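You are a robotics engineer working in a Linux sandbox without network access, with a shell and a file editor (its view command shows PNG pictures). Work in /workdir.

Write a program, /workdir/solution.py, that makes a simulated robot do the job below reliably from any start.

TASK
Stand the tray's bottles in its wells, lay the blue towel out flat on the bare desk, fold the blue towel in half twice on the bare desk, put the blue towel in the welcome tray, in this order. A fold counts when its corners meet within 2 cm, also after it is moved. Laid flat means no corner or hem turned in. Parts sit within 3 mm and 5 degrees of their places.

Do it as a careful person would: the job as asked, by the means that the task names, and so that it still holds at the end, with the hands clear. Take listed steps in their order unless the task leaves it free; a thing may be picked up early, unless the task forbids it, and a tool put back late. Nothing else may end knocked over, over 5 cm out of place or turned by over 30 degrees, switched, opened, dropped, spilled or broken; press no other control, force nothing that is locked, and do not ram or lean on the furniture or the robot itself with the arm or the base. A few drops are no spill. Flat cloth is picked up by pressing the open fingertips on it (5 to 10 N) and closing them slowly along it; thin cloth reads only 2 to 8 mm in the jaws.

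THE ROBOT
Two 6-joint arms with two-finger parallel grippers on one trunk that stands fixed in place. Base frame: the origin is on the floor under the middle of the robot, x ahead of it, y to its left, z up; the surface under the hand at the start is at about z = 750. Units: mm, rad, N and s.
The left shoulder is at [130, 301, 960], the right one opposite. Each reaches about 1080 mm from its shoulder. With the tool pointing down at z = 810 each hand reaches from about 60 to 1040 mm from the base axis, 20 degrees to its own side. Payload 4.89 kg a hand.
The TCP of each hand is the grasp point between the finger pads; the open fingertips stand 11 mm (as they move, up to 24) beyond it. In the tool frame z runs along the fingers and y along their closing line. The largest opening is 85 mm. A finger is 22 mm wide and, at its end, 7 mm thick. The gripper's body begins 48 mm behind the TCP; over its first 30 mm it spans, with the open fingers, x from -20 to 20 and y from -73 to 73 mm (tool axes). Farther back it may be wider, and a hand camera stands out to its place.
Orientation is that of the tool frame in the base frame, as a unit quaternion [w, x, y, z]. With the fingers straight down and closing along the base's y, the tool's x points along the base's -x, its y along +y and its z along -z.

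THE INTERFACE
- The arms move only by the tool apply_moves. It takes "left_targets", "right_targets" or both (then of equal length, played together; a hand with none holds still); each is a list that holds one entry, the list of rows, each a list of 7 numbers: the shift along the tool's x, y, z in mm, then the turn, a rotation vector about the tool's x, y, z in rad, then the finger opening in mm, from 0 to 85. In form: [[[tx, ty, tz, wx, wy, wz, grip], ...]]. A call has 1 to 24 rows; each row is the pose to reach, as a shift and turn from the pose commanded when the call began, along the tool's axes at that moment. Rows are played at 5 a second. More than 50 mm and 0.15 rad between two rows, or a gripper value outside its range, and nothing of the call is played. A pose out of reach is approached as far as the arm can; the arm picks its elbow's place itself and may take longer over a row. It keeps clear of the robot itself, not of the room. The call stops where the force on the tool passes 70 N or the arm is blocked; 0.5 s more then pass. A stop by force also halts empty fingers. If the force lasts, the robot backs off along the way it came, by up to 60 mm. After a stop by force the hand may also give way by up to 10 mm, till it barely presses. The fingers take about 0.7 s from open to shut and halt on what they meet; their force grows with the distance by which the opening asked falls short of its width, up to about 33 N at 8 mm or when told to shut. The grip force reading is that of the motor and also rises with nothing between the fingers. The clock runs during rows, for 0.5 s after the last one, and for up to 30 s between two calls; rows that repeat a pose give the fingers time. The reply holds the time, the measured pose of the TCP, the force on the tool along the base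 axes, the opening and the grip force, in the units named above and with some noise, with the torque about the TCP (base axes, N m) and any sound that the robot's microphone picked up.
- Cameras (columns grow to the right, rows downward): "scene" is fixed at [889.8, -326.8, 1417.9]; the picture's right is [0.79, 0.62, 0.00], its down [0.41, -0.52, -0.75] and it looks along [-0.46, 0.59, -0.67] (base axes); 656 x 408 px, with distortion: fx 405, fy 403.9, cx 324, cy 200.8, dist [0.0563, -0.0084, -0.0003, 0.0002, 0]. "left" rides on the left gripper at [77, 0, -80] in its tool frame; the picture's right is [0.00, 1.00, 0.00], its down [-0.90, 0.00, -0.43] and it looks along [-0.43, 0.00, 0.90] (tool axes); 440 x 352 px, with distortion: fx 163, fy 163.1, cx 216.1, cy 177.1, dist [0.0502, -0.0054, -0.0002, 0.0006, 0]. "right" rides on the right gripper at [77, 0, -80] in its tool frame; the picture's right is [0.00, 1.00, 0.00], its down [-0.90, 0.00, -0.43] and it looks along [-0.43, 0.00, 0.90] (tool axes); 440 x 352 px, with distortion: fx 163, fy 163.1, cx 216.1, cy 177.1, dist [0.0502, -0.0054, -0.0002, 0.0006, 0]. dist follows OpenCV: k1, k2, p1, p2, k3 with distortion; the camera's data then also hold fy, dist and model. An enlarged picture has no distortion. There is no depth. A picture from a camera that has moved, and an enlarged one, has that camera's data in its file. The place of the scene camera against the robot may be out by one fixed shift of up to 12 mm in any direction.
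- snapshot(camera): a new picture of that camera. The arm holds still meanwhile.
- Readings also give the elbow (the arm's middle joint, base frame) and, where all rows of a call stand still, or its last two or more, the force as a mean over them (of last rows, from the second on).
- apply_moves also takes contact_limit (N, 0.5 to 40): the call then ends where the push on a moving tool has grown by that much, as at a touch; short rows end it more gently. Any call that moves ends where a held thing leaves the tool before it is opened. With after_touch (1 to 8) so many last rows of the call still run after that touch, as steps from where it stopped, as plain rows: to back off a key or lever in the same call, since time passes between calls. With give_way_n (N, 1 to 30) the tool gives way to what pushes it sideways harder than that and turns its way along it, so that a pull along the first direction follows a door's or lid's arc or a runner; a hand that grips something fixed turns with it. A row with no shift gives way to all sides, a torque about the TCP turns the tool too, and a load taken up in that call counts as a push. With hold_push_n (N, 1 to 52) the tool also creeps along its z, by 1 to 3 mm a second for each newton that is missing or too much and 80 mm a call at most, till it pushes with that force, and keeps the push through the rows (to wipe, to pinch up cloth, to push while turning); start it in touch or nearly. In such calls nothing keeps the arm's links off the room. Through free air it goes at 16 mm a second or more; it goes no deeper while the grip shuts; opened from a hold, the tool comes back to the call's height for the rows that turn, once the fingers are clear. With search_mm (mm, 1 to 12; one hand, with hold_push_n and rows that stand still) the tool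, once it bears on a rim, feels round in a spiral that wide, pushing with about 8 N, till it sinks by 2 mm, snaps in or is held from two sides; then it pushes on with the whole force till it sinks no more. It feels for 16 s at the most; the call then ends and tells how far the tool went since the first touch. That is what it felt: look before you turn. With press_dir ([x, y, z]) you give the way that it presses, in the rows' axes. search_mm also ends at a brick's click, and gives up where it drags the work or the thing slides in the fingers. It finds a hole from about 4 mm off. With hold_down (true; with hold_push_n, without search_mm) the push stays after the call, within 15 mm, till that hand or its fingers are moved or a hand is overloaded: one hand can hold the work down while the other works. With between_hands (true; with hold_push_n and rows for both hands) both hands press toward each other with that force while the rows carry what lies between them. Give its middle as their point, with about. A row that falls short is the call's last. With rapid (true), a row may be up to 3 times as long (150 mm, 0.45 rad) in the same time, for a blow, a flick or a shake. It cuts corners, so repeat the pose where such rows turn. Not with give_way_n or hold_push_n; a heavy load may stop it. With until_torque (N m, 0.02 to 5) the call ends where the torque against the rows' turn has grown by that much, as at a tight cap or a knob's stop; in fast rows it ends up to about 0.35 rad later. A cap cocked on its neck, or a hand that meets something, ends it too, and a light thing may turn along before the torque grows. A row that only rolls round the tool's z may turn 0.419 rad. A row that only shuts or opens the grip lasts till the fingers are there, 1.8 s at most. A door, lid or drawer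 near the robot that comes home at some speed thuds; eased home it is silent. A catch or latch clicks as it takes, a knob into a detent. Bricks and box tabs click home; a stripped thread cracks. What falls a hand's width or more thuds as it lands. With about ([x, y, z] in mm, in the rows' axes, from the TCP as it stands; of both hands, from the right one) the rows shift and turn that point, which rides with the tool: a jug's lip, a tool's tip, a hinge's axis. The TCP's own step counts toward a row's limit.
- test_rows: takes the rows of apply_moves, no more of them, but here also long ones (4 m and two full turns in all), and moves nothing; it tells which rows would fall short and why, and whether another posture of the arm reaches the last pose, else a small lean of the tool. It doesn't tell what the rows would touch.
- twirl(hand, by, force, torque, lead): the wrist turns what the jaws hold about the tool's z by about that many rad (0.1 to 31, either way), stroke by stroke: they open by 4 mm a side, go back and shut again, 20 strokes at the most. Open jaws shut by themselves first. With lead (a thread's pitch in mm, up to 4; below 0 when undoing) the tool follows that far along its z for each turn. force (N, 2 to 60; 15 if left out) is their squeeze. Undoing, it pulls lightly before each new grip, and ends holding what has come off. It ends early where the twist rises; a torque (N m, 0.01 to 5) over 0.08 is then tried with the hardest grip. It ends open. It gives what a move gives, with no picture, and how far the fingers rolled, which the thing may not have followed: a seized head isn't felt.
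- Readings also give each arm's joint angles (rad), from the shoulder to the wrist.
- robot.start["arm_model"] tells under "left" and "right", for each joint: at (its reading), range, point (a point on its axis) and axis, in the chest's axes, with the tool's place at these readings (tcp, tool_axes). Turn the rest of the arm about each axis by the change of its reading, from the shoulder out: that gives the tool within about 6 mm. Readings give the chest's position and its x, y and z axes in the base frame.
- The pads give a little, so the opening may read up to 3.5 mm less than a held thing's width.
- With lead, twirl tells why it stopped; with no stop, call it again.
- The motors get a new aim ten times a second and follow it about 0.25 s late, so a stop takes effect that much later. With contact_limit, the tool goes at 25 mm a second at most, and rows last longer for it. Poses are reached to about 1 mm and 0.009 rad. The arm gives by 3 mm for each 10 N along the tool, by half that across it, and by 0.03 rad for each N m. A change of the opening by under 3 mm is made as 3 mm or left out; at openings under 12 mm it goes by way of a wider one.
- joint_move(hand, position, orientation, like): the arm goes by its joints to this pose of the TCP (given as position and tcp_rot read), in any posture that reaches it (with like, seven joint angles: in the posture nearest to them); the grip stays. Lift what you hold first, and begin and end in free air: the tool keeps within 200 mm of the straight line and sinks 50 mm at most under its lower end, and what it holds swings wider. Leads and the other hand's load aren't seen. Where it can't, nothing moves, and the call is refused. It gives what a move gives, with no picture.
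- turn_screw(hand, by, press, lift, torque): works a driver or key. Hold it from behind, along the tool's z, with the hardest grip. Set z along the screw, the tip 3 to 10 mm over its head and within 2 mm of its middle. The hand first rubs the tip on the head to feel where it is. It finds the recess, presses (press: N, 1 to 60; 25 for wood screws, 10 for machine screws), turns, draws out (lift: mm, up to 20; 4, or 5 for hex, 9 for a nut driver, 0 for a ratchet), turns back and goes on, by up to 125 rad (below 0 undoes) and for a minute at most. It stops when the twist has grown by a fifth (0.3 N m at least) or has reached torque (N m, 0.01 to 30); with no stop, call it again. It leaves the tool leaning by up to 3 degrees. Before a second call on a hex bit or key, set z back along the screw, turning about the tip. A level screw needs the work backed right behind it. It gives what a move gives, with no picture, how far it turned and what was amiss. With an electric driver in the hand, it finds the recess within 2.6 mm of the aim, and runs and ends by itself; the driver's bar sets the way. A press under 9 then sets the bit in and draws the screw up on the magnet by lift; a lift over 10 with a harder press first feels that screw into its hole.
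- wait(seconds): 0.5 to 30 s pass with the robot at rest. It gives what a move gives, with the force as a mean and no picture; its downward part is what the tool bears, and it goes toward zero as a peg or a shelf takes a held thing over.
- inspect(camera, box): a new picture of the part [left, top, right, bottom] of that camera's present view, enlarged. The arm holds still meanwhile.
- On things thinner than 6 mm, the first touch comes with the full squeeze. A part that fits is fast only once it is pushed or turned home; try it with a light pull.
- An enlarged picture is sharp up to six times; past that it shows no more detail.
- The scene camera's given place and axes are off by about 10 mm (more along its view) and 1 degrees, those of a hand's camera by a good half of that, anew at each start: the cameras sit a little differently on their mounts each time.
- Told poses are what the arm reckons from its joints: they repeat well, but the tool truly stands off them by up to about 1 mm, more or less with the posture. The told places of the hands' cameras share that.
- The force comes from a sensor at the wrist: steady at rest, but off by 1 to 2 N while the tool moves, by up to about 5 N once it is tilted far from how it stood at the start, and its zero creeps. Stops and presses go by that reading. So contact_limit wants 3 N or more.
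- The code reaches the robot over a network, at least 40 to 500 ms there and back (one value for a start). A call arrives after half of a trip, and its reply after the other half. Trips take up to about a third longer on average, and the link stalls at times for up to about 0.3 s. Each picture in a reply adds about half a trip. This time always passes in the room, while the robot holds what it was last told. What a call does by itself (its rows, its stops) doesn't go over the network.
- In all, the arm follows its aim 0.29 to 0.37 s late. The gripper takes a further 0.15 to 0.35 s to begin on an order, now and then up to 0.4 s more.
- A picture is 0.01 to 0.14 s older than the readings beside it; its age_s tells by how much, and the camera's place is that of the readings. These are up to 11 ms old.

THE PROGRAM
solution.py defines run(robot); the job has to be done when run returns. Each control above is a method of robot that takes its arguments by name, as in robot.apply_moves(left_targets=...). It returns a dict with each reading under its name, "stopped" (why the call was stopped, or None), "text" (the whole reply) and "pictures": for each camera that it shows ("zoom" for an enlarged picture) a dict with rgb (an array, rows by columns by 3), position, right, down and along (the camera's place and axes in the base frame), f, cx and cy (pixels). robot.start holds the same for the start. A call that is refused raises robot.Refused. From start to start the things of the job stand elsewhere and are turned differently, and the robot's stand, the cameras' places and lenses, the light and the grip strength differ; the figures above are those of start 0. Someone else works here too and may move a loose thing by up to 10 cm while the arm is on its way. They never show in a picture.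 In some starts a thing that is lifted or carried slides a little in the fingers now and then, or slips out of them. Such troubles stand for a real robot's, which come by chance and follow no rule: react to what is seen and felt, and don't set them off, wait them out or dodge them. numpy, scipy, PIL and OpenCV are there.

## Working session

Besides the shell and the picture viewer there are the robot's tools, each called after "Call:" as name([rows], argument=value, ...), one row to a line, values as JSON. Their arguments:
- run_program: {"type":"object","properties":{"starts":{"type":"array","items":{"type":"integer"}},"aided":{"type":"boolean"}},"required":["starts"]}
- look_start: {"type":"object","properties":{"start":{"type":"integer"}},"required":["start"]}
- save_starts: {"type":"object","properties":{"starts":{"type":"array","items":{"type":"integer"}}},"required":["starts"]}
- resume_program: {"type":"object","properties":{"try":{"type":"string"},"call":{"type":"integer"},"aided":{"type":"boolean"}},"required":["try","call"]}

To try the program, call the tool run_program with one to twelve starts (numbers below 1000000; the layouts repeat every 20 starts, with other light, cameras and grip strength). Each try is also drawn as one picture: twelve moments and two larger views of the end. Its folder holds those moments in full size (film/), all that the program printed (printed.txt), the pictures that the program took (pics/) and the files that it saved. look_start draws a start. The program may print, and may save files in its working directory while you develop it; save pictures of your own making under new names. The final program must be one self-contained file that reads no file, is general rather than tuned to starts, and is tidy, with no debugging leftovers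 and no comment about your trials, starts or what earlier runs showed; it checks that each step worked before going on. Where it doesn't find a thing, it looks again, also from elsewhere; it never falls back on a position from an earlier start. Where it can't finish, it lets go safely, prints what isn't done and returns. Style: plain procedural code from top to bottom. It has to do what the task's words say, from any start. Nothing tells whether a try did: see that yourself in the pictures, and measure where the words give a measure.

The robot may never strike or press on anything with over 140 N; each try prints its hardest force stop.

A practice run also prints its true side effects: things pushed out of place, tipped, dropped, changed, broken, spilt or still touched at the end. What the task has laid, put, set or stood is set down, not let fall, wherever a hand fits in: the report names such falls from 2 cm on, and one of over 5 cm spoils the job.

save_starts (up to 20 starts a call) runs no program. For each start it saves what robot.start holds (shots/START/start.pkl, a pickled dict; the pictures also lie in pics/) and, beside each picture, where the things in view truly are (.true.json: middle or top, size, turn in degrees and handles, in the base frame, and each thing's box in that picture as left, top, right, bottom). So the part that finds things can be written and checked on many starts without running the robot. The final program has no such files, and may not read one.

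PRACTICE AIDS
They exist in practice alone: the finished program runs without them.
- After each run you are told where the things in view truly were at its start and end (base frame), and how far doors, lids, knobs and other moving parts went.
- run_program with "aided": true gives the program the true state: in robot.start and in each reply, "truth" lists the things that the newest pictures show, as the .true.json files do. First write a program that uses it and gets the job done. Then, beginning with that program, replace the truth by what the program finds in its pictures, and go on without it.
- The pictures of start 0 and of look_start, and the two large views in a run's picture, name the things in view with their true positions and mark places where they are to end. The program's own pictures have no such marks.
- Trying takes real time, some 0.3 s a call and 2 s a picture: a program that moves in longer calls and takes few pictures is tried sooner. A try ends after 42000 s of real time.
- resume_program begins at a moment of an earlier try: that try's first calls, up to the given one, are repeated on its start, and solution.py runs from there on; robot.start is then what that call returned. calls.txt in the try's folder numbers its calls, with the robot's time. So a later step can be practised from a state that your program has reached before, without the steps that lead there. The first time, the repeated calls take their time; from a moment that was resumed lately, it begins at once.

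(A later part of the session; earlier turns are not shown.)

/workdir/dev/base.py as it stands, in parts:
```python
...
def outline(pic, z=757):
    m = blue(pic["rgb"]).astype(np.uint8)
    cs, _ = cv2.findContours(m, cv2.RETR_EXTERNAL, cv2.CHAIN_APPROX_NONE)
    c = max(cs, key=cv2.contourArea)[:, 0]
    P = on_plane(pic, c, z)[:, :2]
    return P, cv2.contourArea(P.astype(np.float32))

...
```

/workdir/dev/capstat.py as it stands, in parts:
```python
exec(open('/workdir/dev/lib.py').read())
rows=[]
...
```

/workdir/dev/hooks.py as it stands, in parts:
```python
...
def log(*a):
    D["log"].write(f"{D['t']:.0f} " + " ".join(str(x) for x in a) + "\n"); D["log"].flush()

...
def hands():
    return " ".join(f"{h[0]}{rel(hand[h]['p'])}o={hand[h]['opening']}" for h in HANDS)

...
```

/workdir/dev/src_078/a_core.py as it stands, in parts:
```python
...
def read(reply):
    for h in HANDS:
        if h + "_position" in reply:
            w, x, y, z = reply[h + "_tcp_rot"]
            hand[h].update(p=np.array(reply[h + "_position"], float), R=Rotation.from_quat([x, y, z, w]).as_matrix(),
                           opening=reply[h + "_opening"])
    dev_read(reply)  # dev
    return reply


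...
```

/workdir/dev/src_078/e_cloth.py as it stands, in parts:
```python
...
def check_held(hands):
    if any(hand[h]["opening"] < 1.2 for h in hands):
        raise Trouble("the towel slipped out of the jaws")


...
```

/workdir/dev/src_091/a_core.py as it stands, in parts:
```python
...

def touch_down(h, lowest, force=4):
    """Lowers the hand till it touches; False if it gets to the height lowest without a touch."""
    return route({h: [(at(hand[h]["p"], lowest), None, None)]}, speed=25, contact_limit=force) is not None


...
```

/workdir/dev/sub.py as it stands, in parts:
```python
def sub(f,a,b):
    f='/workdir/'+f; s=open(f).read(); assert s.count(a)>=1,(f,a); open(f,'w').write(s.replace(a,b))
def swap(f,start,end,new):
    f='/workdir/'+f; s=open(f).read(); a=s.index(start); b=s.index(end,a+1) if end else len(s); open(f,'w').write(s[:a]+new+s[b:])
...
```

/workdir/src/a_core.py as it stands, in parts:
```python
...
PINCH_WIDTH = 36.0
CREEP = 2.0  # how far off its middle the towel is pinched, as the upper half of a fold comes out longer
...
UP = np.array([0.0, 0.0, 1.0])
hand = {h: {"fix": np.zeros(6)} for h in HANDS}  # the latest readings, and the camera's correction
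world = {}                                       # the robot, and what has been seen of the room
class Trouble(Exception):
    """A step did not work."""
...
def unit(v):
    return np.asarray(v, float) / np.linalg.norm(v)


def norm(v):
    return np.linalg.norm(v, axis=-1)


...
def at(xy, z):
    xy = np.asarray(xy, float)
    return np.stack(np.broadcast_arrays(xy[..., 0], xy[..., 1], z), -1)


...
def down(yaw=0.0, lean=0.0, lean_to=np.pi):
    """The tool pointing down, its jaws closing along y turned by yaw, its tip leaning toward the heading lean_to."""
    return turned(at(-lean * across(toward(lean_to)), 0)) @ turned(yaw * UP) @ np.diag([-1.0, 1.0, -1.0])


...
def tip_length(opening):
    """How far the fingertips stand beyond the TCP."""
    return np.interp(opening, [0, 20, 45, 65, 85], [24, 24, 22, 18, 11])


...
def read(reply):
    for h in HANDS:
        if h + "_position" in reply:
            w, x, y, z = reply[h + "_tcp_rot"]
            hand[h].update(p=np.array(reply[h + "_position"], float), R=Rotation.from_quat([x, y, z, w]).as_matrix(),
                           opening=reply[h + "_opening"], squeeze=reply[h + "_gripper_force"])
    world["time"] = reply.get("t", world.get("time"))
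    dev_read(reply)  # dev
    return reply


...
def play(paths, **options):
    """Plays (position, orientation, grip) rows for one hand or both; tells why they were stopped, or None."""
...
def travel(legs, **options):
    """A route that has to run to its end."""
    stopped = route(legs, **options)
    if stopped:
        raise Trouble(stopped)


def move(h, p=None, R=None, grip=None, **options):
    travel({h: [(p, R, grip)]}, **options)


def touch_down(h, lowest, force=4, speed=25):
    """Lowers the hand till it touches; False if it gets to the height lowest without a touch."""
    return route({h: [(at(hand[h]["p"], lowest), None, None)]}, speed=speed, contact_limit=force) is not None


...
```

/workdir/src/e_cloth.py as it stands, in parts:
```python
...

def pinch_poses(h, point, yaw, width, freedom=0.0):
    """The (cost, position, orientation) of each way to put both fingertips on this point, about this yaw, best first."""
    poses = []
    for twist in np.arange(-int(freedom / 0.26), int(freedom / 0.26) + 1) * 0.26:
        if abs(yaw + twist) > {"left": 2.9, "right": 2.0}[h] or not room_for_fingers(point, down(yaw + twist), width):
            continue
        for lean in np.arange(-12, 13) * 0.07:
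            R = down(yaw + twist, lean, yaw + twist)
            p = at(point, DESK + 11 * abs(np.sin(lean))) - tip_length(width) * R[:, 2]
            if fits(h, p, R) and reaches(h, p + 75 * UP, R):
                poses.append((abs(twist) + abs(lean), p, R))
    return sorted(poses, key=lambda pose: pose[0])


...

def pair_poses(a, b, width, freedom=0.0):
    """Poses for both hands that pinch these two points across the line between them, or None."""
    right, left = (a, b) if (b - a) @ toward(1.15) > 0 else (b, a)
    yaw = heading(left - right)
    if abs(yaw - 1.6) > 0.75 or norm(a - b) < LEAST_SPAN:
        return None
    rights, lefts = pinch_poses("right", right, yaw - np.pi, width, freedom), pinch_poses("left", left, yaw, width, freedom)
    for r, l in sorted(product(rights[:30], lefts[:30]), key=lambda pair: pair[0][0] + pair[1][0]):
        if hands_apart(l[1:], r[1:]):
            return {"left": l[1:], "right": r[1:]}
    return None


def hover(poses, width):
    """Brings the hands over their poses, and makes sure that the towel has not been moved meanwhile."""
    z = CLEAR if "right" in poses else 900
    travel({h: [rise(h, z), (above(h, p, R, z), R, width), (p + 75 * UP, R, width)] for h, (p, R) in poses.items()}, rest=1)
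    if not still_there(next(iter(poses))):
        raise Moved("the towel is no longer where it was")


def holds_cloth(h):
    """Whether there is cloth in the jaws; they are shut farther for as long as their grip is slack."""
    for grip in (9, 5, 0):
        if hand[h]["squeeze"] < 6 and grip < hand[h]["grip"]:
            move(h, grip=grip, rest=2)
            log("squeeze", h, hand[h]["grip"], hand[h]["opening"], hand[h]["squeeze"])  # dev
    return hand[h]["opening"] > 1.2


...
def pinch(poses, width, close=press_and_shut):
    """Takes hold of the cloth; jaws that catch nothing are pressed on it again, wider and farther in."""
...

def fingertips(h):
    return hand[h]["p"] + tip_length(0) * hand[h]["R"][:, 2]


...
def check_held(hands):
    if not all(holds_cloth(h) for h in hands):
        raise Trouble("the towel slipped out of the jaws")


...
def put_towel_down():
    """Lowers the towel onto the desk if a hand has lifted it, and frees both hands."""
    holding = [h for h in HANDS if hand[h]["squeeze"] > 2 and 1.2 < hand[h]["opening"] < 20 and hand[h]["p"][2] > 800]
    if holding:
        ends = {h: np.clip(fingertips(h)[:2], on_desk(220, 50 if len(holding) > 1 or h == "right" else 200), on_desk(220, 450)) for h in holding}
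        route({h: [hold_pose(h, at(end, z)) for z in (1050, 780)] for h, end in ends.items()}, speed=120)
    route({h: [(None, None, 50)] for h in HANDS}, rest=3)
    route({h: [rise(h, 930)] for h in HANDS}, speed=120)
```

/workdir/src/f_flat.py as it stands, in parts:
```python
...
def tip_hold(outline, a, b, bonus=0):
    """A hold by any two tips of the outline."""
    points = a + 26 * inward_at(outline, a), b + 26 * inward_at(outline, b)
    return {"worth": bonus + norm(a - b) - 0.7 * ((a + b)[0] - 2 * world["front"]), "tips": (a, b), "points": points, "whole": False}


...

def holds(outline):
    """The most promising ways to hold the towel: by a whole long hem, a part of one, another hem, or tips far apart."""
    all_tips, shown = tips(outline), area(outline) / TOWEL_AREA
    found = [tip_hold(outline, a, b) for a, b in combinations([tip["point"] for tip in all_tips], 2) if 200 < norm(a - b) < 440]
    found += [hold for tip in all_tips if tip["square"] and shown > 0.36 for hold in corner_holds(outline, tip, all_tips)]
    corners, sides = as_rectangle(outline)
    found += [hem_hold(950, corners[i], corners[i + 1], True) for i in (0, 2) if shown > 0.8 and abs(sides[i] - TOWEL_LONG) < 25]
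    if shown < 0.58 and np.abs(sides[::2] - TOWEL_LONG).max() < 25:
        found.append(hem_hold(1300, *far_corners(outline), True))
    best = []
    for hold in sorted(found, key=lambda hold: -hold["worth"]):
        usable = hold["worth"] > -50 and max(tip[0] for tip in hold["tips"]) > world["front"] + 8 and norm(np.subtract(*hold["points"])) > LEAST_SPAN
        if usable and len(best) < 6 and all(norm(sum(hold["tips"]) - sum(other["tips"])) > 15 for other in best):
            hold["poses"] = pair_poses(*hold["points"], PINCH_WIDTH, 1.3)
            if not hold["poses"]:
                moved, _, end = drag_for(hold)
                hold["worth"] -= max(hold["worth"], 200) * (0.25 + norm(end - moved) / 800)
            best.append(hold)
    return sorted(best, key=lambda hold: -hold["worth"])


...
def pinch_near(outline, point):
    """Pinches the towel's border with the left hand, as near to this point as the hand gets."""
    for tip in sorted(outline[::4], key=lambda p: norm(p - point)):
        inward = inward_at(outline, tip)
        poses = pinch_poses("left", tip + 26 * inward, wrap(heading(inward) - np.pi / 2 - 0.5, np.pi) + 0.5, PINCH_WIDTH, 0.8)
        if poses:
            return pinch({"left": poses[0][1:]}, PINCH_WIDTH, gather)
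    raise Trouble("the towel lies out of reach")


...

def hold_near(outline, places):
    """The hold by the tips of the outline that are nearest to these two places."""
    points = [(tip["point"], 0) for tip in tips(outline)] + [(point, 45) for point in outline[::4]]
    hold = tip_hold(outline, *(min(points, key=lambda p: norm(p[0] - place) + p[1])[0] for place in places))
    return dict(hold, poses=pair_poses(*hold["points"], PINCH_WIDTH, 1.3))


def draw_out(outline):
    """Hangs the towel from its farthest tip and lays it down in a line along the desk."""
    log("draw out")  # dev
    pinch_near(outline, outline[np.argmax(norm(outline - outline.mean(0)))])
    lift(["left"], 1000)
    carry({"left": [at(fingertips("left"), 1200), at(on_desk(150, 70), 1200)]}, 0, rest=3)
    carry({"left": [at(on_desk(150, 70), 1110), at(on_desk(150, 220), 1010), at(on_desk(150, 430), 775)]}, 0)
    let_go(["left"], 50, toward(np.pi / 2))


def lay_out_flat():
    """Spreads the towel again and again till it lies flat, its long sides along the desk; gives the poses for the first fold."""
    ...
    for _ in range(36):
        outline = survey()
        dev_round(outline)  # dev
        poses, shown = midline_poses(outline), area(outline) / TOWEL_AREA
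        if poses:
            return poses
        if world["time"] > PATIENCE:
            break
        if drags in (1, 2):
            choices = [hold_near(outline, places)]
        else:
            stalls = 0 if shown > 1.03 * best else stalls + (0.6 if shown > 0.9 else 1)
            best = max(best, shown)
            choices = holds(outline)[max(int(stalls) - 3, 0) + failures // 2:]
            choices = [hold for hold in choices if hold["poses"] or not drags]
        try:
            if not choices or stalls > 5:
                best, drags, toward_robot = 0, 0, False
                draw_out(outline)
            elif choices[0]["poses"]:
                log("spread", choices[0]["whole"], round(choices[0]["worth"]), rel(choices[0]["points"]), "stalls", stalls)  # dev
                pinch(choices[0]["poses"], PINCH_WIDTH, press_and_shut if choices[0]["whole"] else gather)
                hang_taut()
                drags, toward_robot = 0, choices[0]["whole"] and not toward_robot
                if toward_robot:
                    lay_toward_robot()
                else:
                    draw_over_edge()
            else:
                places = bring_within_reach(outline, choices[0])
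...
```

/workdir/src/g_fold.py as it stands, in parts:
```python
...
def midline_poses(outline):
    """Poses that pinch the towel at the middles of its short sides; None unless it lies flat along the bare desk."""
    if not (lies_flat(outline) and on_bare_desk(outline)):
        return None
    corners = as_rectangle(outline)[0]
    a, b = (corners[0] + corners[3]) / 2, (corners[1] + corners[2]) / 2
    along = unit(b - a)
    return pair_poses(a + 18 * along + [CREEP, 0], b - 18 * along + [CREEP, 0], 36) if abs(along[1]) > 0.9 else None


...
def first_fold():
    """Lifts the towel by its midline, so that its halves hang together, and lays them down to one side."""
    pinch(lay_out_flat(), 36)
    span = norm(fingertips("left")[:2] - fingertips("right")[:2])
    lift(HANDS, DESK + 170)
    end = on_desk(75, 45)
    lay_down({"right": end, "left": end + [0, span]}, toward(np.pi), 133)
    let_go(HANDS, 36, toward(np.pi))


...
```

```bash
cd /workdir && cat > /tmp/e.py <<'EOF'
import sys; sys.path.insert(0,'/workdir/dev')
from sub import *
swap('src/e_cloth.py','def holds_cloth(','def fingertips(','''def pinch(poses):
    """Presses the open fingertips on the cloth and shuts them along it; if they catch nothing, again, wider and farther in."""
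    hover(poses, PINCH_WIDTH)
    travel({h: [(p + 25 * UP, None, None)] for h, (p, R) in poses.items()})
    for h, (p, R) in poses.items():
        for width in (PINCH_WIDTH, PINCH_WIDTH + 14):
            touch_down(h, p[2] - 10)
            rows = [(hand[h]["p"], R, grip) for grip in (width, width, *np.linspace(width - 4, 0, 8), 0)]
            play({h: rows}, hold_push_n=7, press_dir=(-R[2]).tolist())
            move(h, hand[h]["p"] + 6 * UP)
            log("pinch", hands())  # dev
            if hand[h]["opening"] > 1.2:
                break
            move(h, grip=PINCH_WIDTH + 14, rest=3)
            move(h, p + at(7 * unit(world["outline"].mean(0) - p[:2]), 25))
        else:
            raise Trouble("the jaws did not catch the towel")


''')
sub('src/e_cloth.py','if not all(holds_cloth(h) for h in hands):','if any(hand[h]["opening"] < 1.2 for h in hands):')
sub('src/e_cloth.py','hand[h]["squeeze"] > 2 and 1.2 < hand[h]["opening"] < 20','hand[h]["grip"] == 0 and 1.2 < hand[h]["opening"] < 20')
sub('src/a_core.py',''',
                           opening=reply[h + "_opening"], squeeze=reply[h + "_gripper_force"])''',''',
                           opening=reply[h + "_opening"])''')
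sub('src/a_core.py','def touch_down(h, lowest, force=4, speed=25):','def touch_down(h, lowest, force=4):')
sub('src/a_core.py','speed=speed, contact_limit=force','speed=25, contact_limit=force')
sub('src/e_cloth.py','def pinch_poses(h, point, yaw, width, freedom=0.0):','def pinch_poses(h, point, yaw, freedom):')
sub('src/e_cloth.py','down(yaw + twist), width)','down(yaw + twist), PINCH_WIDTH)')
sub('src/e_cloth.py','tip_length(width) * R','tip_length(PINCH_WIDTH) * R')
sub('src/e_cloth.py','def pair_poses(a, b, width, freedom=0.0):','def pair_poses(a, b, freedom):')
sub('src/e_cloth.py',', width, freedom)',', freedom)')
sub('src/f_flat.py','pinch(choices[0]["poses"], PINCH_WIDTH, press_and_shut if choices[0]["whole"] else gather)','pinch(choices[0]["poses"])')
sub('src/f_flat.py',', PINCH_WIDTH, gather)',')')
sub('src/f_flat.py',', PINCH_WIDTH','')
sub('src/g_fold.py','pinch(lay_out_flat(), 36)','pinch(lay_out_flat())')
sub('src/g_fold.py','[CREEP, 0], 36)','[CREEP, 0], 0)')
swap('src/f_flat.py','def hold_near(','def draw_out(','')
sub('src/f_flat.py','''def holds(outline):
    """The most promising ways to hold the towel: by a whole long hem, a part of one, another hem, or tips far apart."""
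''','''def holds(outline, places=None):
    """The best ways to hold the towel: by a long hem, another hem, the tips that were dragged to these places, or tips far apart."""
''')
sub('src/f_flat.py','''    best = []
''','''    if places is not None:
        points = [(tip["point"], 0) for tip in all_tips] + [(point, 45) for point in outline[::4]]
        found.append(tip_hold(outline, *(min(points, key=lambda p: norm(p[0] - place) + p[1])[0] for place in places), 300))
    best = []
''')
swap('src/f_flat.py','''        if drags in (1, 2):''','''        try:''','''        if not drags:
            stalls = 0 if shown > 1.03 * best else stalls + (0.6 if shown > 0.9 else 1)
            best, places = max(best, shown), None
        choices = [hold for hold in holds(outline, places) if hold["poses"] or drags < 2]
        choices = choices if drags else choices[max(int(stalls) - 3, 0) + failures // 2:]
''')
EOF
python3 /tmp/e.py; sed -n '/^def lay_out_flat/,$p' src/f_flat.py | head -24; cat runs/091_start153/log.txt | cut -c1-200 | head -70; cat dev/capstat.py
```

```text
def lay_out_flat():
    """Spreads the towel again and again till it lies flat, its long sides along the desk; gives the poses for the first fold."""
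    best, stalls, drags, failures, toward_robot = 0, 0, 0, 0, False
    for _ in range(36):
        outline = survey()
        dev_round(outline)  # dev
        poses, shown = midline_poses(outline), area(outline) / TOWEL_AREA
        if poses:
            return poses
        if world["time"] > PATIENCE:
            break
        if not drags:
            stalls = 0 if shown > 1.03 * best else stalls + (0.6 if shown > 0.9 else 1)
            best, places = max(best, shown), None
        choices = [hold for hold in holds(outline, places) if hold["poses"] or drags < 2]
        choices = choices if drags else choices[max(int(stalls) - 3, 0) + failures // 2:]
        try:
            if not choices or stalls > 5:
                best, drags, toward_robot = 0, 0, False
                draw_out(outline)
            elif choices[0]["poses"]:
                log("spread", choices[0]["whole"], round(choices[0]["worth"]), rel(choices[0]["points"]), "stalls", stalls)  # dev
                pinch(choices[0]["poses"])
                hang_taut()
0 === look_around 0
49 calibrate 10 [-1.2, -1.0, -0.3, -1.7, -3.3, 6.0, 0.5, 0.8, -0.5, 3.0, 3.4, -8.0, -0.5] 1.9
59 === stand_bottles 30
66 tray [129,-298] loose [[114,-208],[112,-62],[156,-135]] empty 3 wellerr [1.4 1.7] | z798 t0 w238 | z798 t0 w167 | z798 t0 w94
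78 grip l[80,413,1080]o=85.2 r[117,-208,800]o=29.6
80 STOP stopped in row 8 (right hand): the held thing left the tool; the commanded pose is now the measured one l[80,413,1080]o=85.2 r[190,-240,854]o=0.0
80 trouble stopped in row 8 (right hand): the held thing left the tool; the commanded pose is now the measured one
87 tray [129,-298] loose [[112,-63],[131,-217],[156,-135]] empty 3 wellerr [1.2 1.6] | z798 t0 w238 | z798 t0 w167 | z798 t0 w85
99 grip l[80,413,1080]o=85.2 r[132,-215,799]o=29.6
102 well seen [array([-0.5, -1. ])] l[80,413,1080]o=85.2 r[192,-242,853]o=29.6
102 held 48.0 held [-4.  0. -1.] tilt 1
110 seat l[80,413,1080]o=85.2 r[192,-298,820]o=29.6 held [-4.  0. -0.] tilt 2
118 seat l[80,413,1080]o=85.2 r[194,-299,802]o=29.6 held [-3. -1. -1.] tilt 1
126 tray [128,-298] loose [[155,-134]] empty 2 wellerr [0.8 0.7] | z798 t0 w238 | z798 t0 w167 | z798 t0 w1
131 tray [128,-297] loose [[156,-135]] empty 2 wellerr [1.  0.5] | z798 t0 w238 | z798 t0 w167 | z798 t0 w1
136 tray [128,-297] loose [[153,-133]] empty 2 wellerr [0.9 1.2] | z798 t0 w238 | z798 t0 w167 | z798 t0 w1
148 grip l[80,414,1080]o=85.2 r[156,-134,800]o=30.0
150 well seen [array([-1.1, -0.6])] l[80,414,1080]o=85.2 r[128,-241,854]o=30.0
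150 held 51.0 held [-5.  0. -2.] tilt 0
159 seat l[80,414,1080]o=85.2 r[128,-298,821]o=30.0 held [-4.  0. -1.] tilt 1
166 seat l[80,414,1080]o=85.2 r[131,-298,804]o=30.0 held [-4.  0. -1.] tilt 1
175 tray [126,-300] loose  empty 1 wellerr [ 0.8 -0.7] | z798 t0 w238 | z798 t0 w0 | z798 t0 w0
180 tray [127,-299] loose  empty 1 wellerr [ 0.9 -0.6] | z798 t0 w238 | z798 t0 w0 | z798 t0 w0
185 tray [127,-298] loose  empty 1 wellerr [1.3 0. ] | z798 t0 w238 | z798 t0 w0 | z798 t0 w0
189 tray [126,-297] loose  empty 1 wellerr [0.6 0.2] | z798 t0 w238 | z798 t0 w0 | z798 t0 w0
189 SETBACK a bottle or the tray was not found l[80,414,1080]o=85.2 r[181,-179,1113]o=85.2
193 === stand_bottles 107
195 tray [127,-299] loose [[110,-61]] empty 1 wellerr [ 1.  -0.7] | z798 t0 w238 | z798 t0 w0 | z798 t0 w0
207 grip l[80,413,1080]o=50.4 r[112,-64,799]o=30.0
211 well seen [array([-1.3, -0.5])] l[80,413,1080]o=50.4 r[64,-242,854]o=30.0
211 held 53.0 held [-6.  0. -0.] tilt 0
232 tray [127,-299] loose [[130,-159]] empty 1 wellerr [ 1.  -0.5] | z798 t0 w139 | z798 t0 w0 | z798 t0 w0
244 grip l[79,413,1080]o=85.2 r[130,-161,800]o=30.0
247 well seen [array([-1.3, -0.4])] l[79,413,1080]o=85.2 r[63,-242,853]o=30.0
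247 held 52.0 held [-5.  0. -1.] tilt 1
259 STOP stopped in row 9 (right hand): the held thing left the tool; the commanded pose is now the measured one l[80,412,1079]o=85.2 r[130,-159,840]o=0.0
266 tray [127,-299] loose  empty 1 wellerr [ 1.  -0.5] | z771 t90 w266 | z798 t0 w0 | z798 t0 w0
271 tray [127,-299] loose  empty 1 wellerr [ 1.  -0.5] | z771 t90 w266 | z798 t0 w0 | z798 t0 w0
276 tray [127,-298] loose  empty 1 wellerr [ 0.9 -0. ] | z771 t90 w266 | z798 t0 w0 | z798 t0 w0
280 tray [126,-297] loose  empty 1 wellerr [0.5 0.5] | z771 t90 w266 | z798 t0 w0 | z798 t0 w0
280 SETBACK a bottle or the tray was not found l[80,413,1079]o=85.2 r[181,-180,1112]o=85.2
exec(open('/workdir/dev/lib.py').read())
rows=[]
for f in sorted(glob.glob('runs/*/*_[rl].pkl')):
    try: pic,tr,hd,w=load(f)
    except Exception: continue
    if not tr: continue
    B=[t for t in tr if t['name']=='mouthwash bottle']
    if not B or any(t['tilt']>5 or abs(t['centre'][2]-798)>3 for t in B): continue
    tp=project(pic,[at(t['centre'][:2],831) for t in B])
    green, black = bottle_masks(pic)
    r,g,b=channels(pic)
    shade = pic["rgb"][..., 1] / np.median(pic["rgb"][..., 0])
    black = cv2.morphologyEx(black.astype(np.uint8), cv2.MORPH_OPEN, np.ones((3, 3)))
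    count, labels, stats, middles = cv2.connectedComponentsWithStats(black)
    for i in range(1, count):
        ppm = pic["f"] / norm(at(on_level(pic, middles[i], TRAY_RIM + 30), TRAY_RIM + 30) - pic["position"])
        a=stats[i, cv2.CC_STAT_AREA] / ppm ** 2
        if 50<a<1400:
            size = 2 * int(8 * ppm) + 3
            ng=green & (cv2.dilate((labels == i).astype(np.uint8), np.ones((size, size))) > 0)
            if ng.sum() > 50 * ppm ** 2:
                err=norm(tp-middles[i]).min()/ppm
                rows.append((f,err,a,shade[labels==i].mean(),np.median(g[labels==i])/np.percentile(g[ng],80),ppm,*middles[i]))
pickle.dump(rows,open('/tmp/caps.pkl','wb'))
```

```bash
cd /workdir && ls && wc -l src/*.py && cat dev/b.sh && cat src/a_core.py
```

```text
__pycache__
dev
pics
runs
shots
solution.py
src
start0
view
  255 src/a_core.py
  132 src/b_see.py
   99 src/c_tray.py
  201 src/d_bottles.py
  254 src/e_cloth.py
  187 src/f_flat.py
  265 src/g_fold.py
   35 src/h_run.py
 1428 total
#!/bin/bash
# dev/b.sh "params" [extra files]
cd /workdir; echo -e "\nP = dict($1)" > /tmp/p.py; shift
dev/mk.sh src/*.py dev/hooks.py dev/folds.py /tmp/p.py "$@"
"""Stands the bottles in the tray's wells, lays the towel flat, folds it twice and puts it in the tray.

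Lengths are in mm and angles in rad, in the base frame. All seeing is done with the hand cameras.
"""
from itertools import combinations, product

import cv2
import numpy as np
from scipy.ndimage import gaussian_filter1d, gaussian_gradient_magnitude, map_coordinates, maximum_filter1d, median_filter
from scipy.optimize import least_squares
from scipy.spatial.transform import Rotation

# The robot
HANDS = ("left", "right")
SIDE = {"left": 1, "right": -1}
ARM_BASE = {"left": np.array([60.0, 420.0]), "right": np.array([60.0, -420.0])}
PARKING = {"left": np.array([470.0, 620.0, 1080.0]), "right": np.array([400.0, -600.0, 1060.0])}
SHOULDER_Z, UPPER_ARM, FOREARM, ARM_RADIUS = 960.0, 425.0, 392.0, 56.0
CAMERA = np.array([77.0, 0.0, -80.0])
HAND_BALLS = np.array([[0, 0, -60, 26], [0, 42, -40, 22], [0, -42, -40, 22], [0, 0, -105, 42], [0, 0, -160, 44],
                       [0, 0, -230, 62], [*CAMERA, 28]], float)  # x, y, z in the tool frame, and radius

# The things
DESK = 750.0
DESK_DEPTH = 450.0
BOX_DEPTH, BOX_FROM_WALL, BOX_TOP = 292.0, (715.0, 1055.0), 905.0  # the room that is kept free for the white box
CLEAR = 945.0  # a height at which a hand passes over everything on the desk
TRAY_FLOOR, TRAY_RIM = 756.0, 778.0
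WELL_MOUTH = 776.5
TRAY_HALF = np.array([165.0, 105.0])
WELLS_FROM_MIDDLE, WELL_PITCH, WELL_RADIUS = 132.0, 63.5, 16.0
COMPARTMENT_FROM_MIDDLE, COMPARTMENT_HALF = 33.0, np.array([124.0, 97.0])
BOTTLE_HEIGHT, BOTTLE_WIDTH, CAP_LEVEL = 84.0, 30.0, 831.0
BOTTLE_GRIP = 43.0  # the height of the TCP over the foot of a held bottle
TOWEL_LONG, TOWEL_SHORT = 399.0, 295.0
TOWEL_AREA = TOWEL_LONG * TOWEL_SHORT
PINCH_WIDTH = 36.0
CREEP = 2.0  # how far off its middle the towel is pinched, as the upper half of a fold comes out longer
PATIENCE = 4000.0  # s; after that the towel is not spread anew

UP = np.array([0.0, 0.0, 1.0])

hand = {h: {"fix": np.zeros(6)} for h in HANDS}  # the latest readings, and the camera's correction
world = {}                                       # the robot, and what has been seen of the room


class Trouble(Exception):
    """A step did not work."""


class Moved(Trouble):
    """A thing is no longer where it was seen."""


# ---------------------------------------------------------------- geometry

def unit(v):
    return np.asarray(v, float) / np.linalg.norm(v)


def norm(v):
    return np.linalg.norm(v, axis=-1)


def heading(v):
    return np.arctan2(v[1], v[0])


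def toward(angle):
    return np.array([np.cos(angle), np.sin(angle)])


def across(v):
    """v turned a quarter turn to the left."""
    return np.stack([-v[..., 1], v[..., 0]], -1)


def wrap(angle, period=2 * np.pi):
    return (angle + period / 2) % period - period / 2


def at(xy, z):
    xy = np.asarray(xy, float)
    return np.stack(np.broadcast_arrays(xy[..., 0], xy[..., 1], z), -1)


def turned(rotation_vector):
    return Rotation.from_rotvec(rotation_vector).as_matrix()


def down(yaw=0.0, lean=0.0, lean_to=np.pi):
    """The tool pointing down, its jaws closing along y turned by yaw, its tip leaning toward the heading lean_to."""
    return turned(at(-lean * across(toward(lean_to)), 0)) @ turned(yaw * UP) @ np.diag([-1.0, 1.0, -1.0])


def turn_between(first, last):
    """The rotation vector, in the tool's axes, between two orientations, by the way round that the wrist's stop leaves open."""
    turn = Rotation.from_matrix(first.T @ last).as_rotvec()
    yaws = [heading(-R[:2, 0] - across(R[:2, 1])) for R in (first, last)]
    return turn - 2 * np.pi * unit(turn) if abs(yaws[1] - yaws[0]) > 3 and turn[2] * (yaws[1] - yaws[0]) > 0 else turn


def tip_length(opening):
    """How far the fingertips stand beyond the TCP."""
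    return np.interp(opening, [0, 20, 45, 65, 85], [24, 24, 22, 18, 11])


def arm_points(h, p, R):
    """Points along the forearm and the wrist at this pose; None unless the arm gets there with its joints off their stops."""
    base = at(ARM_BASE[h], SHOULDER_Z)
    wrist = p - 242 * R[:, 2] - base
    if norm(wrist[:2]) < 180:
        return None
    plane = toward(heading(wrist) + SIDE[h] * np.arcsin(133 / norm(wrist[:2])))
    link = unit(np.cross(R[:, 2], at(across(plane), 0)))
    joint = wrist - 100 * link
    end = at(plane * (joint[:2] @ plane), joint[2])
    if not 150 < norm(end) < 806 or abs(np.arctan2(link @ R[:, 1], -link @ R[:, 0])) > 2.85:
        return None
    pitch = np.arctan2(end[2], end[:2] @ plane) + np.arccos((UPPER_ARM ** 2 + end @ end - FOREARM ** 2) / (2 * UPPER_ARM * norm(end)))
    elbow = UPPER_ARM * at(np.cos(pitch) * plane, np.sin(pitch))
    return base + np.r_[np.linspace(elbow, end, 12), [(end + joint) / 2, joint]]


def reaches(h, p, R):
    return arm_points(h, p, R) is not None


def tray_axes():
    return np.c_[world["tray"]["axis"], across(world["tray"]["axis"])]


def compartment():
    return world["tray"]["middle"] + COMPARTMENT_FROM_MIDDLE * world["tray"]["axis"]


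def hand_balls(p, R):
    return p + HAND_BALLS[:, :3] @ R.T


def fits(h, p, R, bottles=()):
    """Whether the arm gets to this pose, and keeps off the desk, the wall, the white box, the tray and the bottles."""
    arm = arm_points(h, p, R)
    if arm is None:
        return False
    c, radius = np.r_[hand_balls(p, R), arm], np.r_[HAND_BALLS[:, 3], np.full(len(arm), ARM_RADIUS)] + 4
    tray = world["tray"]
    local = (c[:, :2] - tray["middle"]) @ tray_axes()
    from_wall = world["wall"] - c[:, 1]
    beside_box = np.maximum(BOX_FROM_WALL[0] - from_wall, from_wall - BOX_FROM_WALL[1])
    gaps = [c[:, 2] - DESK, from_wall,
            norm(np.maximum(np.c_[np.abs(local) - TRAY_HALF, c[:, 2] - TRAY_RIM], 0)),
            norm(np.maximum(np.c_[world["front"] + BOX_DEPTH - c[:, 0], beside_box, c[:, 2] - BOX_TOP], 0))]
    for bottle in (*tray["wells"], *bottles):
        gaps.append(norm(np.maximum(np.c_[norm(c[:, :2] - bottle) - 14, c[:, 2] - TRAY_FLOOR - BOTTLE_HEIGHT], 0)))
    return bool(np.all(np.array(gaps) > radius))


# ---------------------------------------------------------------- moving

def read(reply):
    for h in HANDS:
        if h + "_position" in reply:
            w, x, y, z = reply[h + "_tcp_rot"]
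            hand[h].update(p=np.array(reply[h + "_position"], float), R=Rotation.from_quat([x, y, z, w]).as_matrix(),
                           opening=reply[h + "_opening"])
    world["time"] = reply.get("t", world.get("time"))
    dev_read(reply)  # dev
    return reply


def arrived(goals):
    """Whether the hands are at these points; one that lags is given a moment more."""
    if any(norm(hand[h]["p"] - goal) > 4 for h, goal in goals.items()):
        log("lag", [round(norm(hand[h]["p"] - goal)) for h, goal in goals.items()])  # dev
        read(world["robot"].wait(seconds=0.6))
    return all(norm(hand[h]["p"] - goal) < 10 for h, goal in goals.items())


def play(paths, **options):
    """Plays (position, orientation, grip) rows for one hand or both; tells why they were stopped, or None."""
    for first in range(0, len(next(iter(paths.values()))), 24):
        targets = {}
        for h, path in paths.items():
            p0, R0 = hand[h]["p"], hand[h]["R"]
            rows = [[*R0.T @ (p - p0), *Rotation.from_matrix(R0.T @ R).as_rotvec(), grip] for p, R, grip in path[first:first + 24]]
            targets[h + "_targets"] = [np.array(rows).tolist()]
            hand[h]["grip"] = rows[-1][6]
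        try:
            stopped = read(world["robot"].apply_moves(**targets, **options))["stopped"]
        except world["robot"].Refused as refusal:
            raise Trouble(f"a move was refused: {refusal}")
        if stopped:
            return stopped
        if not options and not arrived({h: path[:first + 24][-1][0] for h, path in paths.items()}):
            log("SHORT", hands(), D["last"]["text"][:500].replace("\n", " | "))  # dev
            return "a hand fell short"
    return None


def route(legs, speed=240.0, rest=0, **options):
    """Moves through (position, orientation, grip) waypoints, where None keeps what was before; tells why it stopped."""
    paths = {h: [(hand[h]["p"], hand[h]["R"], hand[h]["grip"])] for h in legs}
    for waypoints in zip(*legs.values()):
        steps = {}
        for h, (p, R, grip) in zip(legs, waypoints):
            p0, R0, grip0 = paths[h][-1]
            steps[h] = (np.zeros(3) if p is None else p - p0,
                        np.zeros(3) if R is None else turn_between(R0, R),
                        grip0 if grip is None else grip)
        count = int(np.ceil(max(max(5 * norm(shift) / speed, norm(turn) / 0.135, 1) for shift, turn, _ in steps.values())))
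        for h, (shift, turn, grip) in steps.items():
            p0, R0, _ = paths[h][-1]
            paths[h] += [(p0 + shift * i / count, R0 @ turned(turn * i / count), grip) for i in range(1, count + 1)]
    return play({h: path[1:] + path[-1:] * rest for h, path in paths.items()}, **options)


def travel(legs, **options):
    """A route that has to run to its end."""
    stopped = route(legs, **options)
    if stopped:
        raise Trouble(stopped)


def move(h, p=None, R=None, grip=None, **options):
    travel({h: [(p, R, grip)]}, **options)


def touch_down(h, lowest, force=4):
    """Lowers the hand till it touches; False if it gets to the height lowest without a touch."""
    return route({h: [(at(hand[h]["p"], lowest), None, None)]}, speed=25, contact_limit=force) is not None


def above(h, p, R, z):
    """The point over this pose at the height z or higher, drawn in as far as the arm's reach asks."""
    p = at(p, max(z, p[2]))
    for _ in range(12):
        if not reaches(h, p, R) and norm(p[:2] - ARM_BASE[h]) > 600:
            p = p - at(10 * unit(p[:2] - ARM_BASE[h]), 0)
    return p


def rise(h, z):
    """The waypoint straight over the hand."""
    return above(h, hand[h]["p"], hand[h]["R"], z), None, None


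def park(h):
    if norm(hand[h]["p"] - PARKING[h]) > 20:
        travel({h: [rise(h, CLEAR), (PARKING[h], down(), 85)]})


def make_way(h):
    """Takes the other hand, which is empty, out of this one's way."""
    park("left" if h == "right" else "right")
```

```bash
cd /workdir && cat src/b_see.py src/c_tray.py
```

```text
# ---------------------------------------------------------------- seeing

def corrected(pic, fix):
    """The picture with its camera turned by fix[:3] / 200 and shifted by fix[3:], in the camera's own axes."""
    axes = np.c_[pic["right"], pic["down"], pic["along"]]
    right, downward, along = (axes @ turned(fix[:3] / 200)).T
    return dict(pic, position=pic["position"] + axes @ fix[3:], right=right, down=downward, along=along)


def picture(h, box):
    pic = corrected(read(world["robot"].inspect(camera=h, box=[float(b) for b in box]))["pictures"]["zoom"], hand[h]["fix"])
    dev_keep(h, pic)  # dev
    return pic


def view_pose(target, distance, yaw, lean):
    R = down(yaw, lean, yaw + np.pi)
    return target - R @ (CAMERA + distance * unit([-0.26, 0, 0.966])), R


def look_at(h, target, distance, half_width, yaw=0.0, lean=0.26):
    """Takes a picture of the target from about that distance, clear of the fingers."""
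    p, R = view_pose(target, distance, yaw, lean)
    for _ in range(30):
        if not reaches(h, p, R):
            p = p + at(10 * unit(ARM_BASE[h] + [450, 0] - p[:2]), 0)
    travel({h: [rise(h, min(p[2], 900)), (p, R, 85)]}, rest=1)
    return picture(h, [216 - half_width, 150 - 0.8 * half_width, 216 + half_width, 150 + 0.8 * half_width])


def project(pic, points):
    d = np.asarray(points, float) - pic["position"]
    depth = d @ pic["along"]
    return np.stack([pic["cx"] + pic["f"] * (d @ pic["right"]) / depth, pic["cy"] + pic["f"] * (d @ pic["down"]) / depth], -1)


def on_level(pic, pixels, z):
    """Where the rays of these pixels meet the level z, as x and y."""
    uv = (np.asarray(pixels, float) - [pic["cx"], pic["cy"]]) / pic["f"]
    ray = pic["along"] + uv[..., :1] * pic["right"] + uv[..., 1:] * pic["down"]
    return pic["position"][:2] + ray[..., :2] * (z - pic["position"][2]) / np.minimum(ray[..., 2:], -0.05)


def in_view(pic, points, margin=0):
    uv = project(pic, points)
    return np.all((uv >= margin) & (uv <= np.array(pic["rgb"].shape[1::-1]) - 1 - margin), axis=-1)


def sample(pic, image, points):
    uv = project(pic, points)
    return map_coordinates(image, [uv[..., 1], uv[..., 0]], order=1, mode="nearest")


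def channels(pic, blur=0.7):
    return cv2.split(cv2.GaussianBlur(pic["rgb"].astype(np.float32), (0, 0), blur))


def level_grid(pic, z, step):
    """A grid of points on the level z over all that the picture shows; its rows run along x."""
    h, w = pic["rgb"].shape[:2]
    seen = np.clip(on_level(pic, [[0, 0], [w, 0], [0, h], [w, h]], z), pic["position"][:2] - 560, pic["position"][:2] + 560)
    xs, ys = (np.arange(low, high, step) for low, high in zip(seen.min(0), seen.max(0)))
    return at(np.stack(np.meshgrid(xs, ys, indexing="ij"), -1), z)


def towel_mask(pic, darkest=25):
    r, g, b = channels(pic, 0.8)
    return ((b - r > 0.08 * (b + r + 10)) & (b > g) & (b > darkest)).astype(np.uint8)


def well_middle(pic, image, middle):
    """Refines the middle of a well from the steps in brightness along rays."""
    rays = toward(np.linspace(0, 2 * np.pi, 48, endpoint=False)).T
    radii = WELL_RADIUS + np.arange(-3.5, 4, 0.2)
    for _ in range(3):
        values = sample(pic, image, at(middle + rays[:, None] * radii[:, None], WELL_MOUTH))
        edge = radii[gaussian_filter1d(values, 3, axis=1, order=1, mode="nearest").argmax(1)]
        fit = least_squares(lambda v: edge - v[2] - rays @ v[:2], [0, 0, WELL_RADIUS], loss="soft_l1", f_scale=0.4)
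        middle = middle + fit.x[:2]
    return middle


def empty_wells(pic):
    """The middles of all that looks like an empty well, the clearest first."""
    step = 1.5
    image = np.log(channels(pic, 0.4)[0] + 8)
    grid = level_grid(pic, WELL_MOUTH, step)
    top = cv2.GaussianBlur(sample(pic, image, grid), (0, 0), 0.8)
    steps = []
    for ray in toward(np.linspace(0, 2 * np.pi, 16, endpoint=False)).T:
        inside, outside = (np.roll(top, -np.round(ray * (WELL_RADIUS + d) / step).astype(int), (0, 1)) for d in (-3, 4.5))
        steps.append(outside - inside)
    score = np.sort(steps, axis=0)[1:6].mean(0) * cv2.erode(in_view(pic, grid).astype(np.uint8), np.ones((21, 21)))
    peaks = (score > 0.12) & (score == cv2.dilate(score, np.ones((21, 21))))
    return [well_middle(pic, image, p[:2]) for p in grid[peaks][np.argsort(-score[peaks])[:8]]]


def row_of_three(points):
    """The three of the points that stand as the wells do, from near to far, or None."""
    for trio in combinations(points, 3):
        a, b, c = max(([trio[i], trio[i - 1], trio[i - 2]] for i in range(3)), key=lambda t: norm(t[0] - t[2]))
        if abs(norm(c - a) - 2 * WELL_PITCH) < 18 and norm(a + c - 2 * b) < 9:
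            return np.array([a, b, c] if a[0] < c[0] else [c, b, a])
    return None


def bottle_masks(pic):
    """The pixels of the bottles' green glass, and those that are as black as their caps."""
    r, g, b = channels(pic)
    green = (g > 1.25 * r + 2) & (g > 1.03 * b)
    bright = np.median(r)
    black = ~green & (r - b < 0.1 * (r + b) + 2) & (b - r < 0.14 * (r + b) + 3) & (r < bright)
    return green, black


def caps(pic):
    """The pixels of the middles of the black patches that border on green glass and are much darker than it."""
    green, black = bottle_masks(pic)
    shade = channels(pic)[1]
    black = cv2.morphologyEx(black.astype(np.uint8), cv2.MORPH_OPEN, np.ones((3, 3)))
    count, labels, stats, middles = cv2.connectedComponentsWithStats(black)
    found = []
    for i in range(1, count):
        pixels_per_mm = pic["f"] / norm(at(on_level(pic, middles[i], TRAY_RIM + 30), TRAY_RIM + 30) - pic["position"])
        size, reach = stats[i, cv2.CC_STAT_AREA] / pixels_per_mm ** 2, 2 * int(8 * pixels_per_mm) + 3
        if 70 < size < 1400:
            glass = shade[green & (cv2.dilate((labels == i).astype(np.uint8), np.ones((reach, reach))) > 0)]
            if len(glass) > 50 * pixels_per_mm ** 2 and np.median(shade[labels == i]) < min(size / 350, 0.63) * np.percentile(glass, 80):
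                found.append(middles[i])
    return found


# ---------------------------------------------------------------- the tray and the desk

def overview(h, xy):
    travel({h: [rise(h, 900), (at(xy, 1120), down(0, 0.15), 85)]}, rest=1)
    return picture(h, [65, 5, 375, 253])


def standing_bottles(pic):
    return [on_level(pic, cap, CAP_LEVEL) for cap in caps(pic)]


def wells_in(pic):
    """The row of wells, whether they are empty or hold a bottle."""
    return row_of_three(empty_wells(pic) + standing_bottles(pic))


def search_wells():
    for xy in ((590, 30), (590, 240), (590, -170), (500, 130), (680, 130), (500, -80), (680, -80)):
        pic = overview("right", xy)
        wells = wells_in(pic)
        if wells is not None:
            return wells
    raise Trouble("the tray's wells were not found")


def calibrate():
    """Finds how each hand camera sits on its mount, from pictures of the wells taken from several sides."""
    for _ in range(3):
        wells, views = search_wells(), []
        for h in ("right", "left"):
            for yaw, lean, distance in ((0, 0.26, 350), (-1.3, 0.26, 250), (0, 0.45, 260), (0, 0, 240), (1.3, 0.26, 250)):
                try:
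                    pic = look_at(h, at(wells[1], TRAY_RIM), distance, 90, yaw, lean)
                except Trouble:
                    continue
                row = row_of_three(empty_wells(pic))
                if row is not None:
                    views.append((h, pic, project(pic, at(row, WELL_MOUTH))))
            park(h)

        def misfit(v):
            fixes = {"left": v[:6], "right": v[6:12]}
            gaps = [2 * (on_level(corrected(pic, fixes[h]), pixels, WELL_MOUTH + v[12]).ravel() - v[13:]) for h, pic, pixels in views]
            return np.r_[np.concatenate(gaps), v[:12] / 4, 2 * v[12], 3 * (norm(v[13:15] - v[17:]) - 2 * WELL_PITCH)]

        if all(sum(view[0] == h for view in views) >= 3 for h in HANDS):
            fit = least_squares(misfit, np.r_[np.zeros(13), wells.ravel()], loss="soft_l1")
            log("calibrate", len(views), str(fit.x[:13].round(1).tolist()), np.abs(fit.fun[:-14]).max().round(1))  # dev
            if np.abs(fit.fun[:-14]).max() < 6:
                hand["left"]["fix"], hand["right"]["fix"] = fit.x[:6], fit.x[6:12]
                return fit.x[13:].reshape(3, 2)
    raise Trouble("the pictures of the wells do not agree")


def note_tray(wells, axis):
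    """Notes where the tray stands; axis points roughly from its wells to its middle."""
    square = across(unit(wells[2] - wells[0]))
    axis = square * np.sign(square @ axis)
    middle = wells.mean(0) + WELLS_FROM_MIDDLE * axis
    reach = np.abs(np.c_[axis, across(axis)]) @ TRAY_HALF
    world["tray"] = {"wells": wells, "axis": axis, "middle": middle, "low": middle - reach, "high": middle + reach}
    world["tray_end"] = max(middle[1] + reach[1], wells[:, 1].max() + 78)


def find_tray(wells):
    """Notes the tray; its compartment lies on the side of the wells where the bottles are."""
    pic = look_at("right", at(wells[1], TRAY_RIM), 380, 140)
    offsets = on_level(pic, np.argwhere(bottle_masks(pic)[0])[:, ::-1], TRAY_RIM) - wells[1]
    axis = across(unit(wells[2] - wells[0]))
    near = (np.abs(offsets @ across(axis)) < 120) & (np.abs(offsets @ axis) < 320)
    if not near.any():
        raise Trouble("no bottles were seen in the tray")
    note_tray(wells, axis * np.median(offsets[near] @ axis))


def desk_edge(pic, axis, span, stretch):
    """The coordinate, within span along this base axis, of the clearest straight edge that runs over the stretch."""
    ours, others = np.arange(*span, 1.0), np.arange(*stretch, 5.0)
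    grid = np.stack(np.meshgrid(ours, others, indexing="ij"), -1)
    grid = at(grid[..., ::-1] if axis else grid, DESK)
    red, green, blue = (np.log(sample(pic, c, grid) + 8) for c in channels(pic))
    steps = [gaussian_filter1d(layer, 3, axis=0, order=1, mode="nearest") for layer in (green - blue, (red + green) / 4)]
    strength = np.abs(np.median(np.sum(steps, axis=0) * in_view(pic, grid, 3), axis=1))
    return ours[strength.argmax()] if strength.max() > 0.012 else None


def find_desk():
    """Notes the desk's front edge and its end at the wall."""
    low, high = world["tray"]["low"], world["tray"]["high"]
    for y in (400, 300, 480):
        pic = overview("left", (low[0] + 190, high[1] + y))
        front = desk_edge(pic, 0, (low[0] - 130, low[0] + 20), (high[1] + 30, high[1] + 480))
        wall = desk_edge(pic, 1, (high[1] + 440, high[1] + 800), (low[0] + 20, low[0] + 300))
        if front and wall:
            world.update(front=front, wall=wall)
            return
    raise Trouble("the desk's edges were not found")
```

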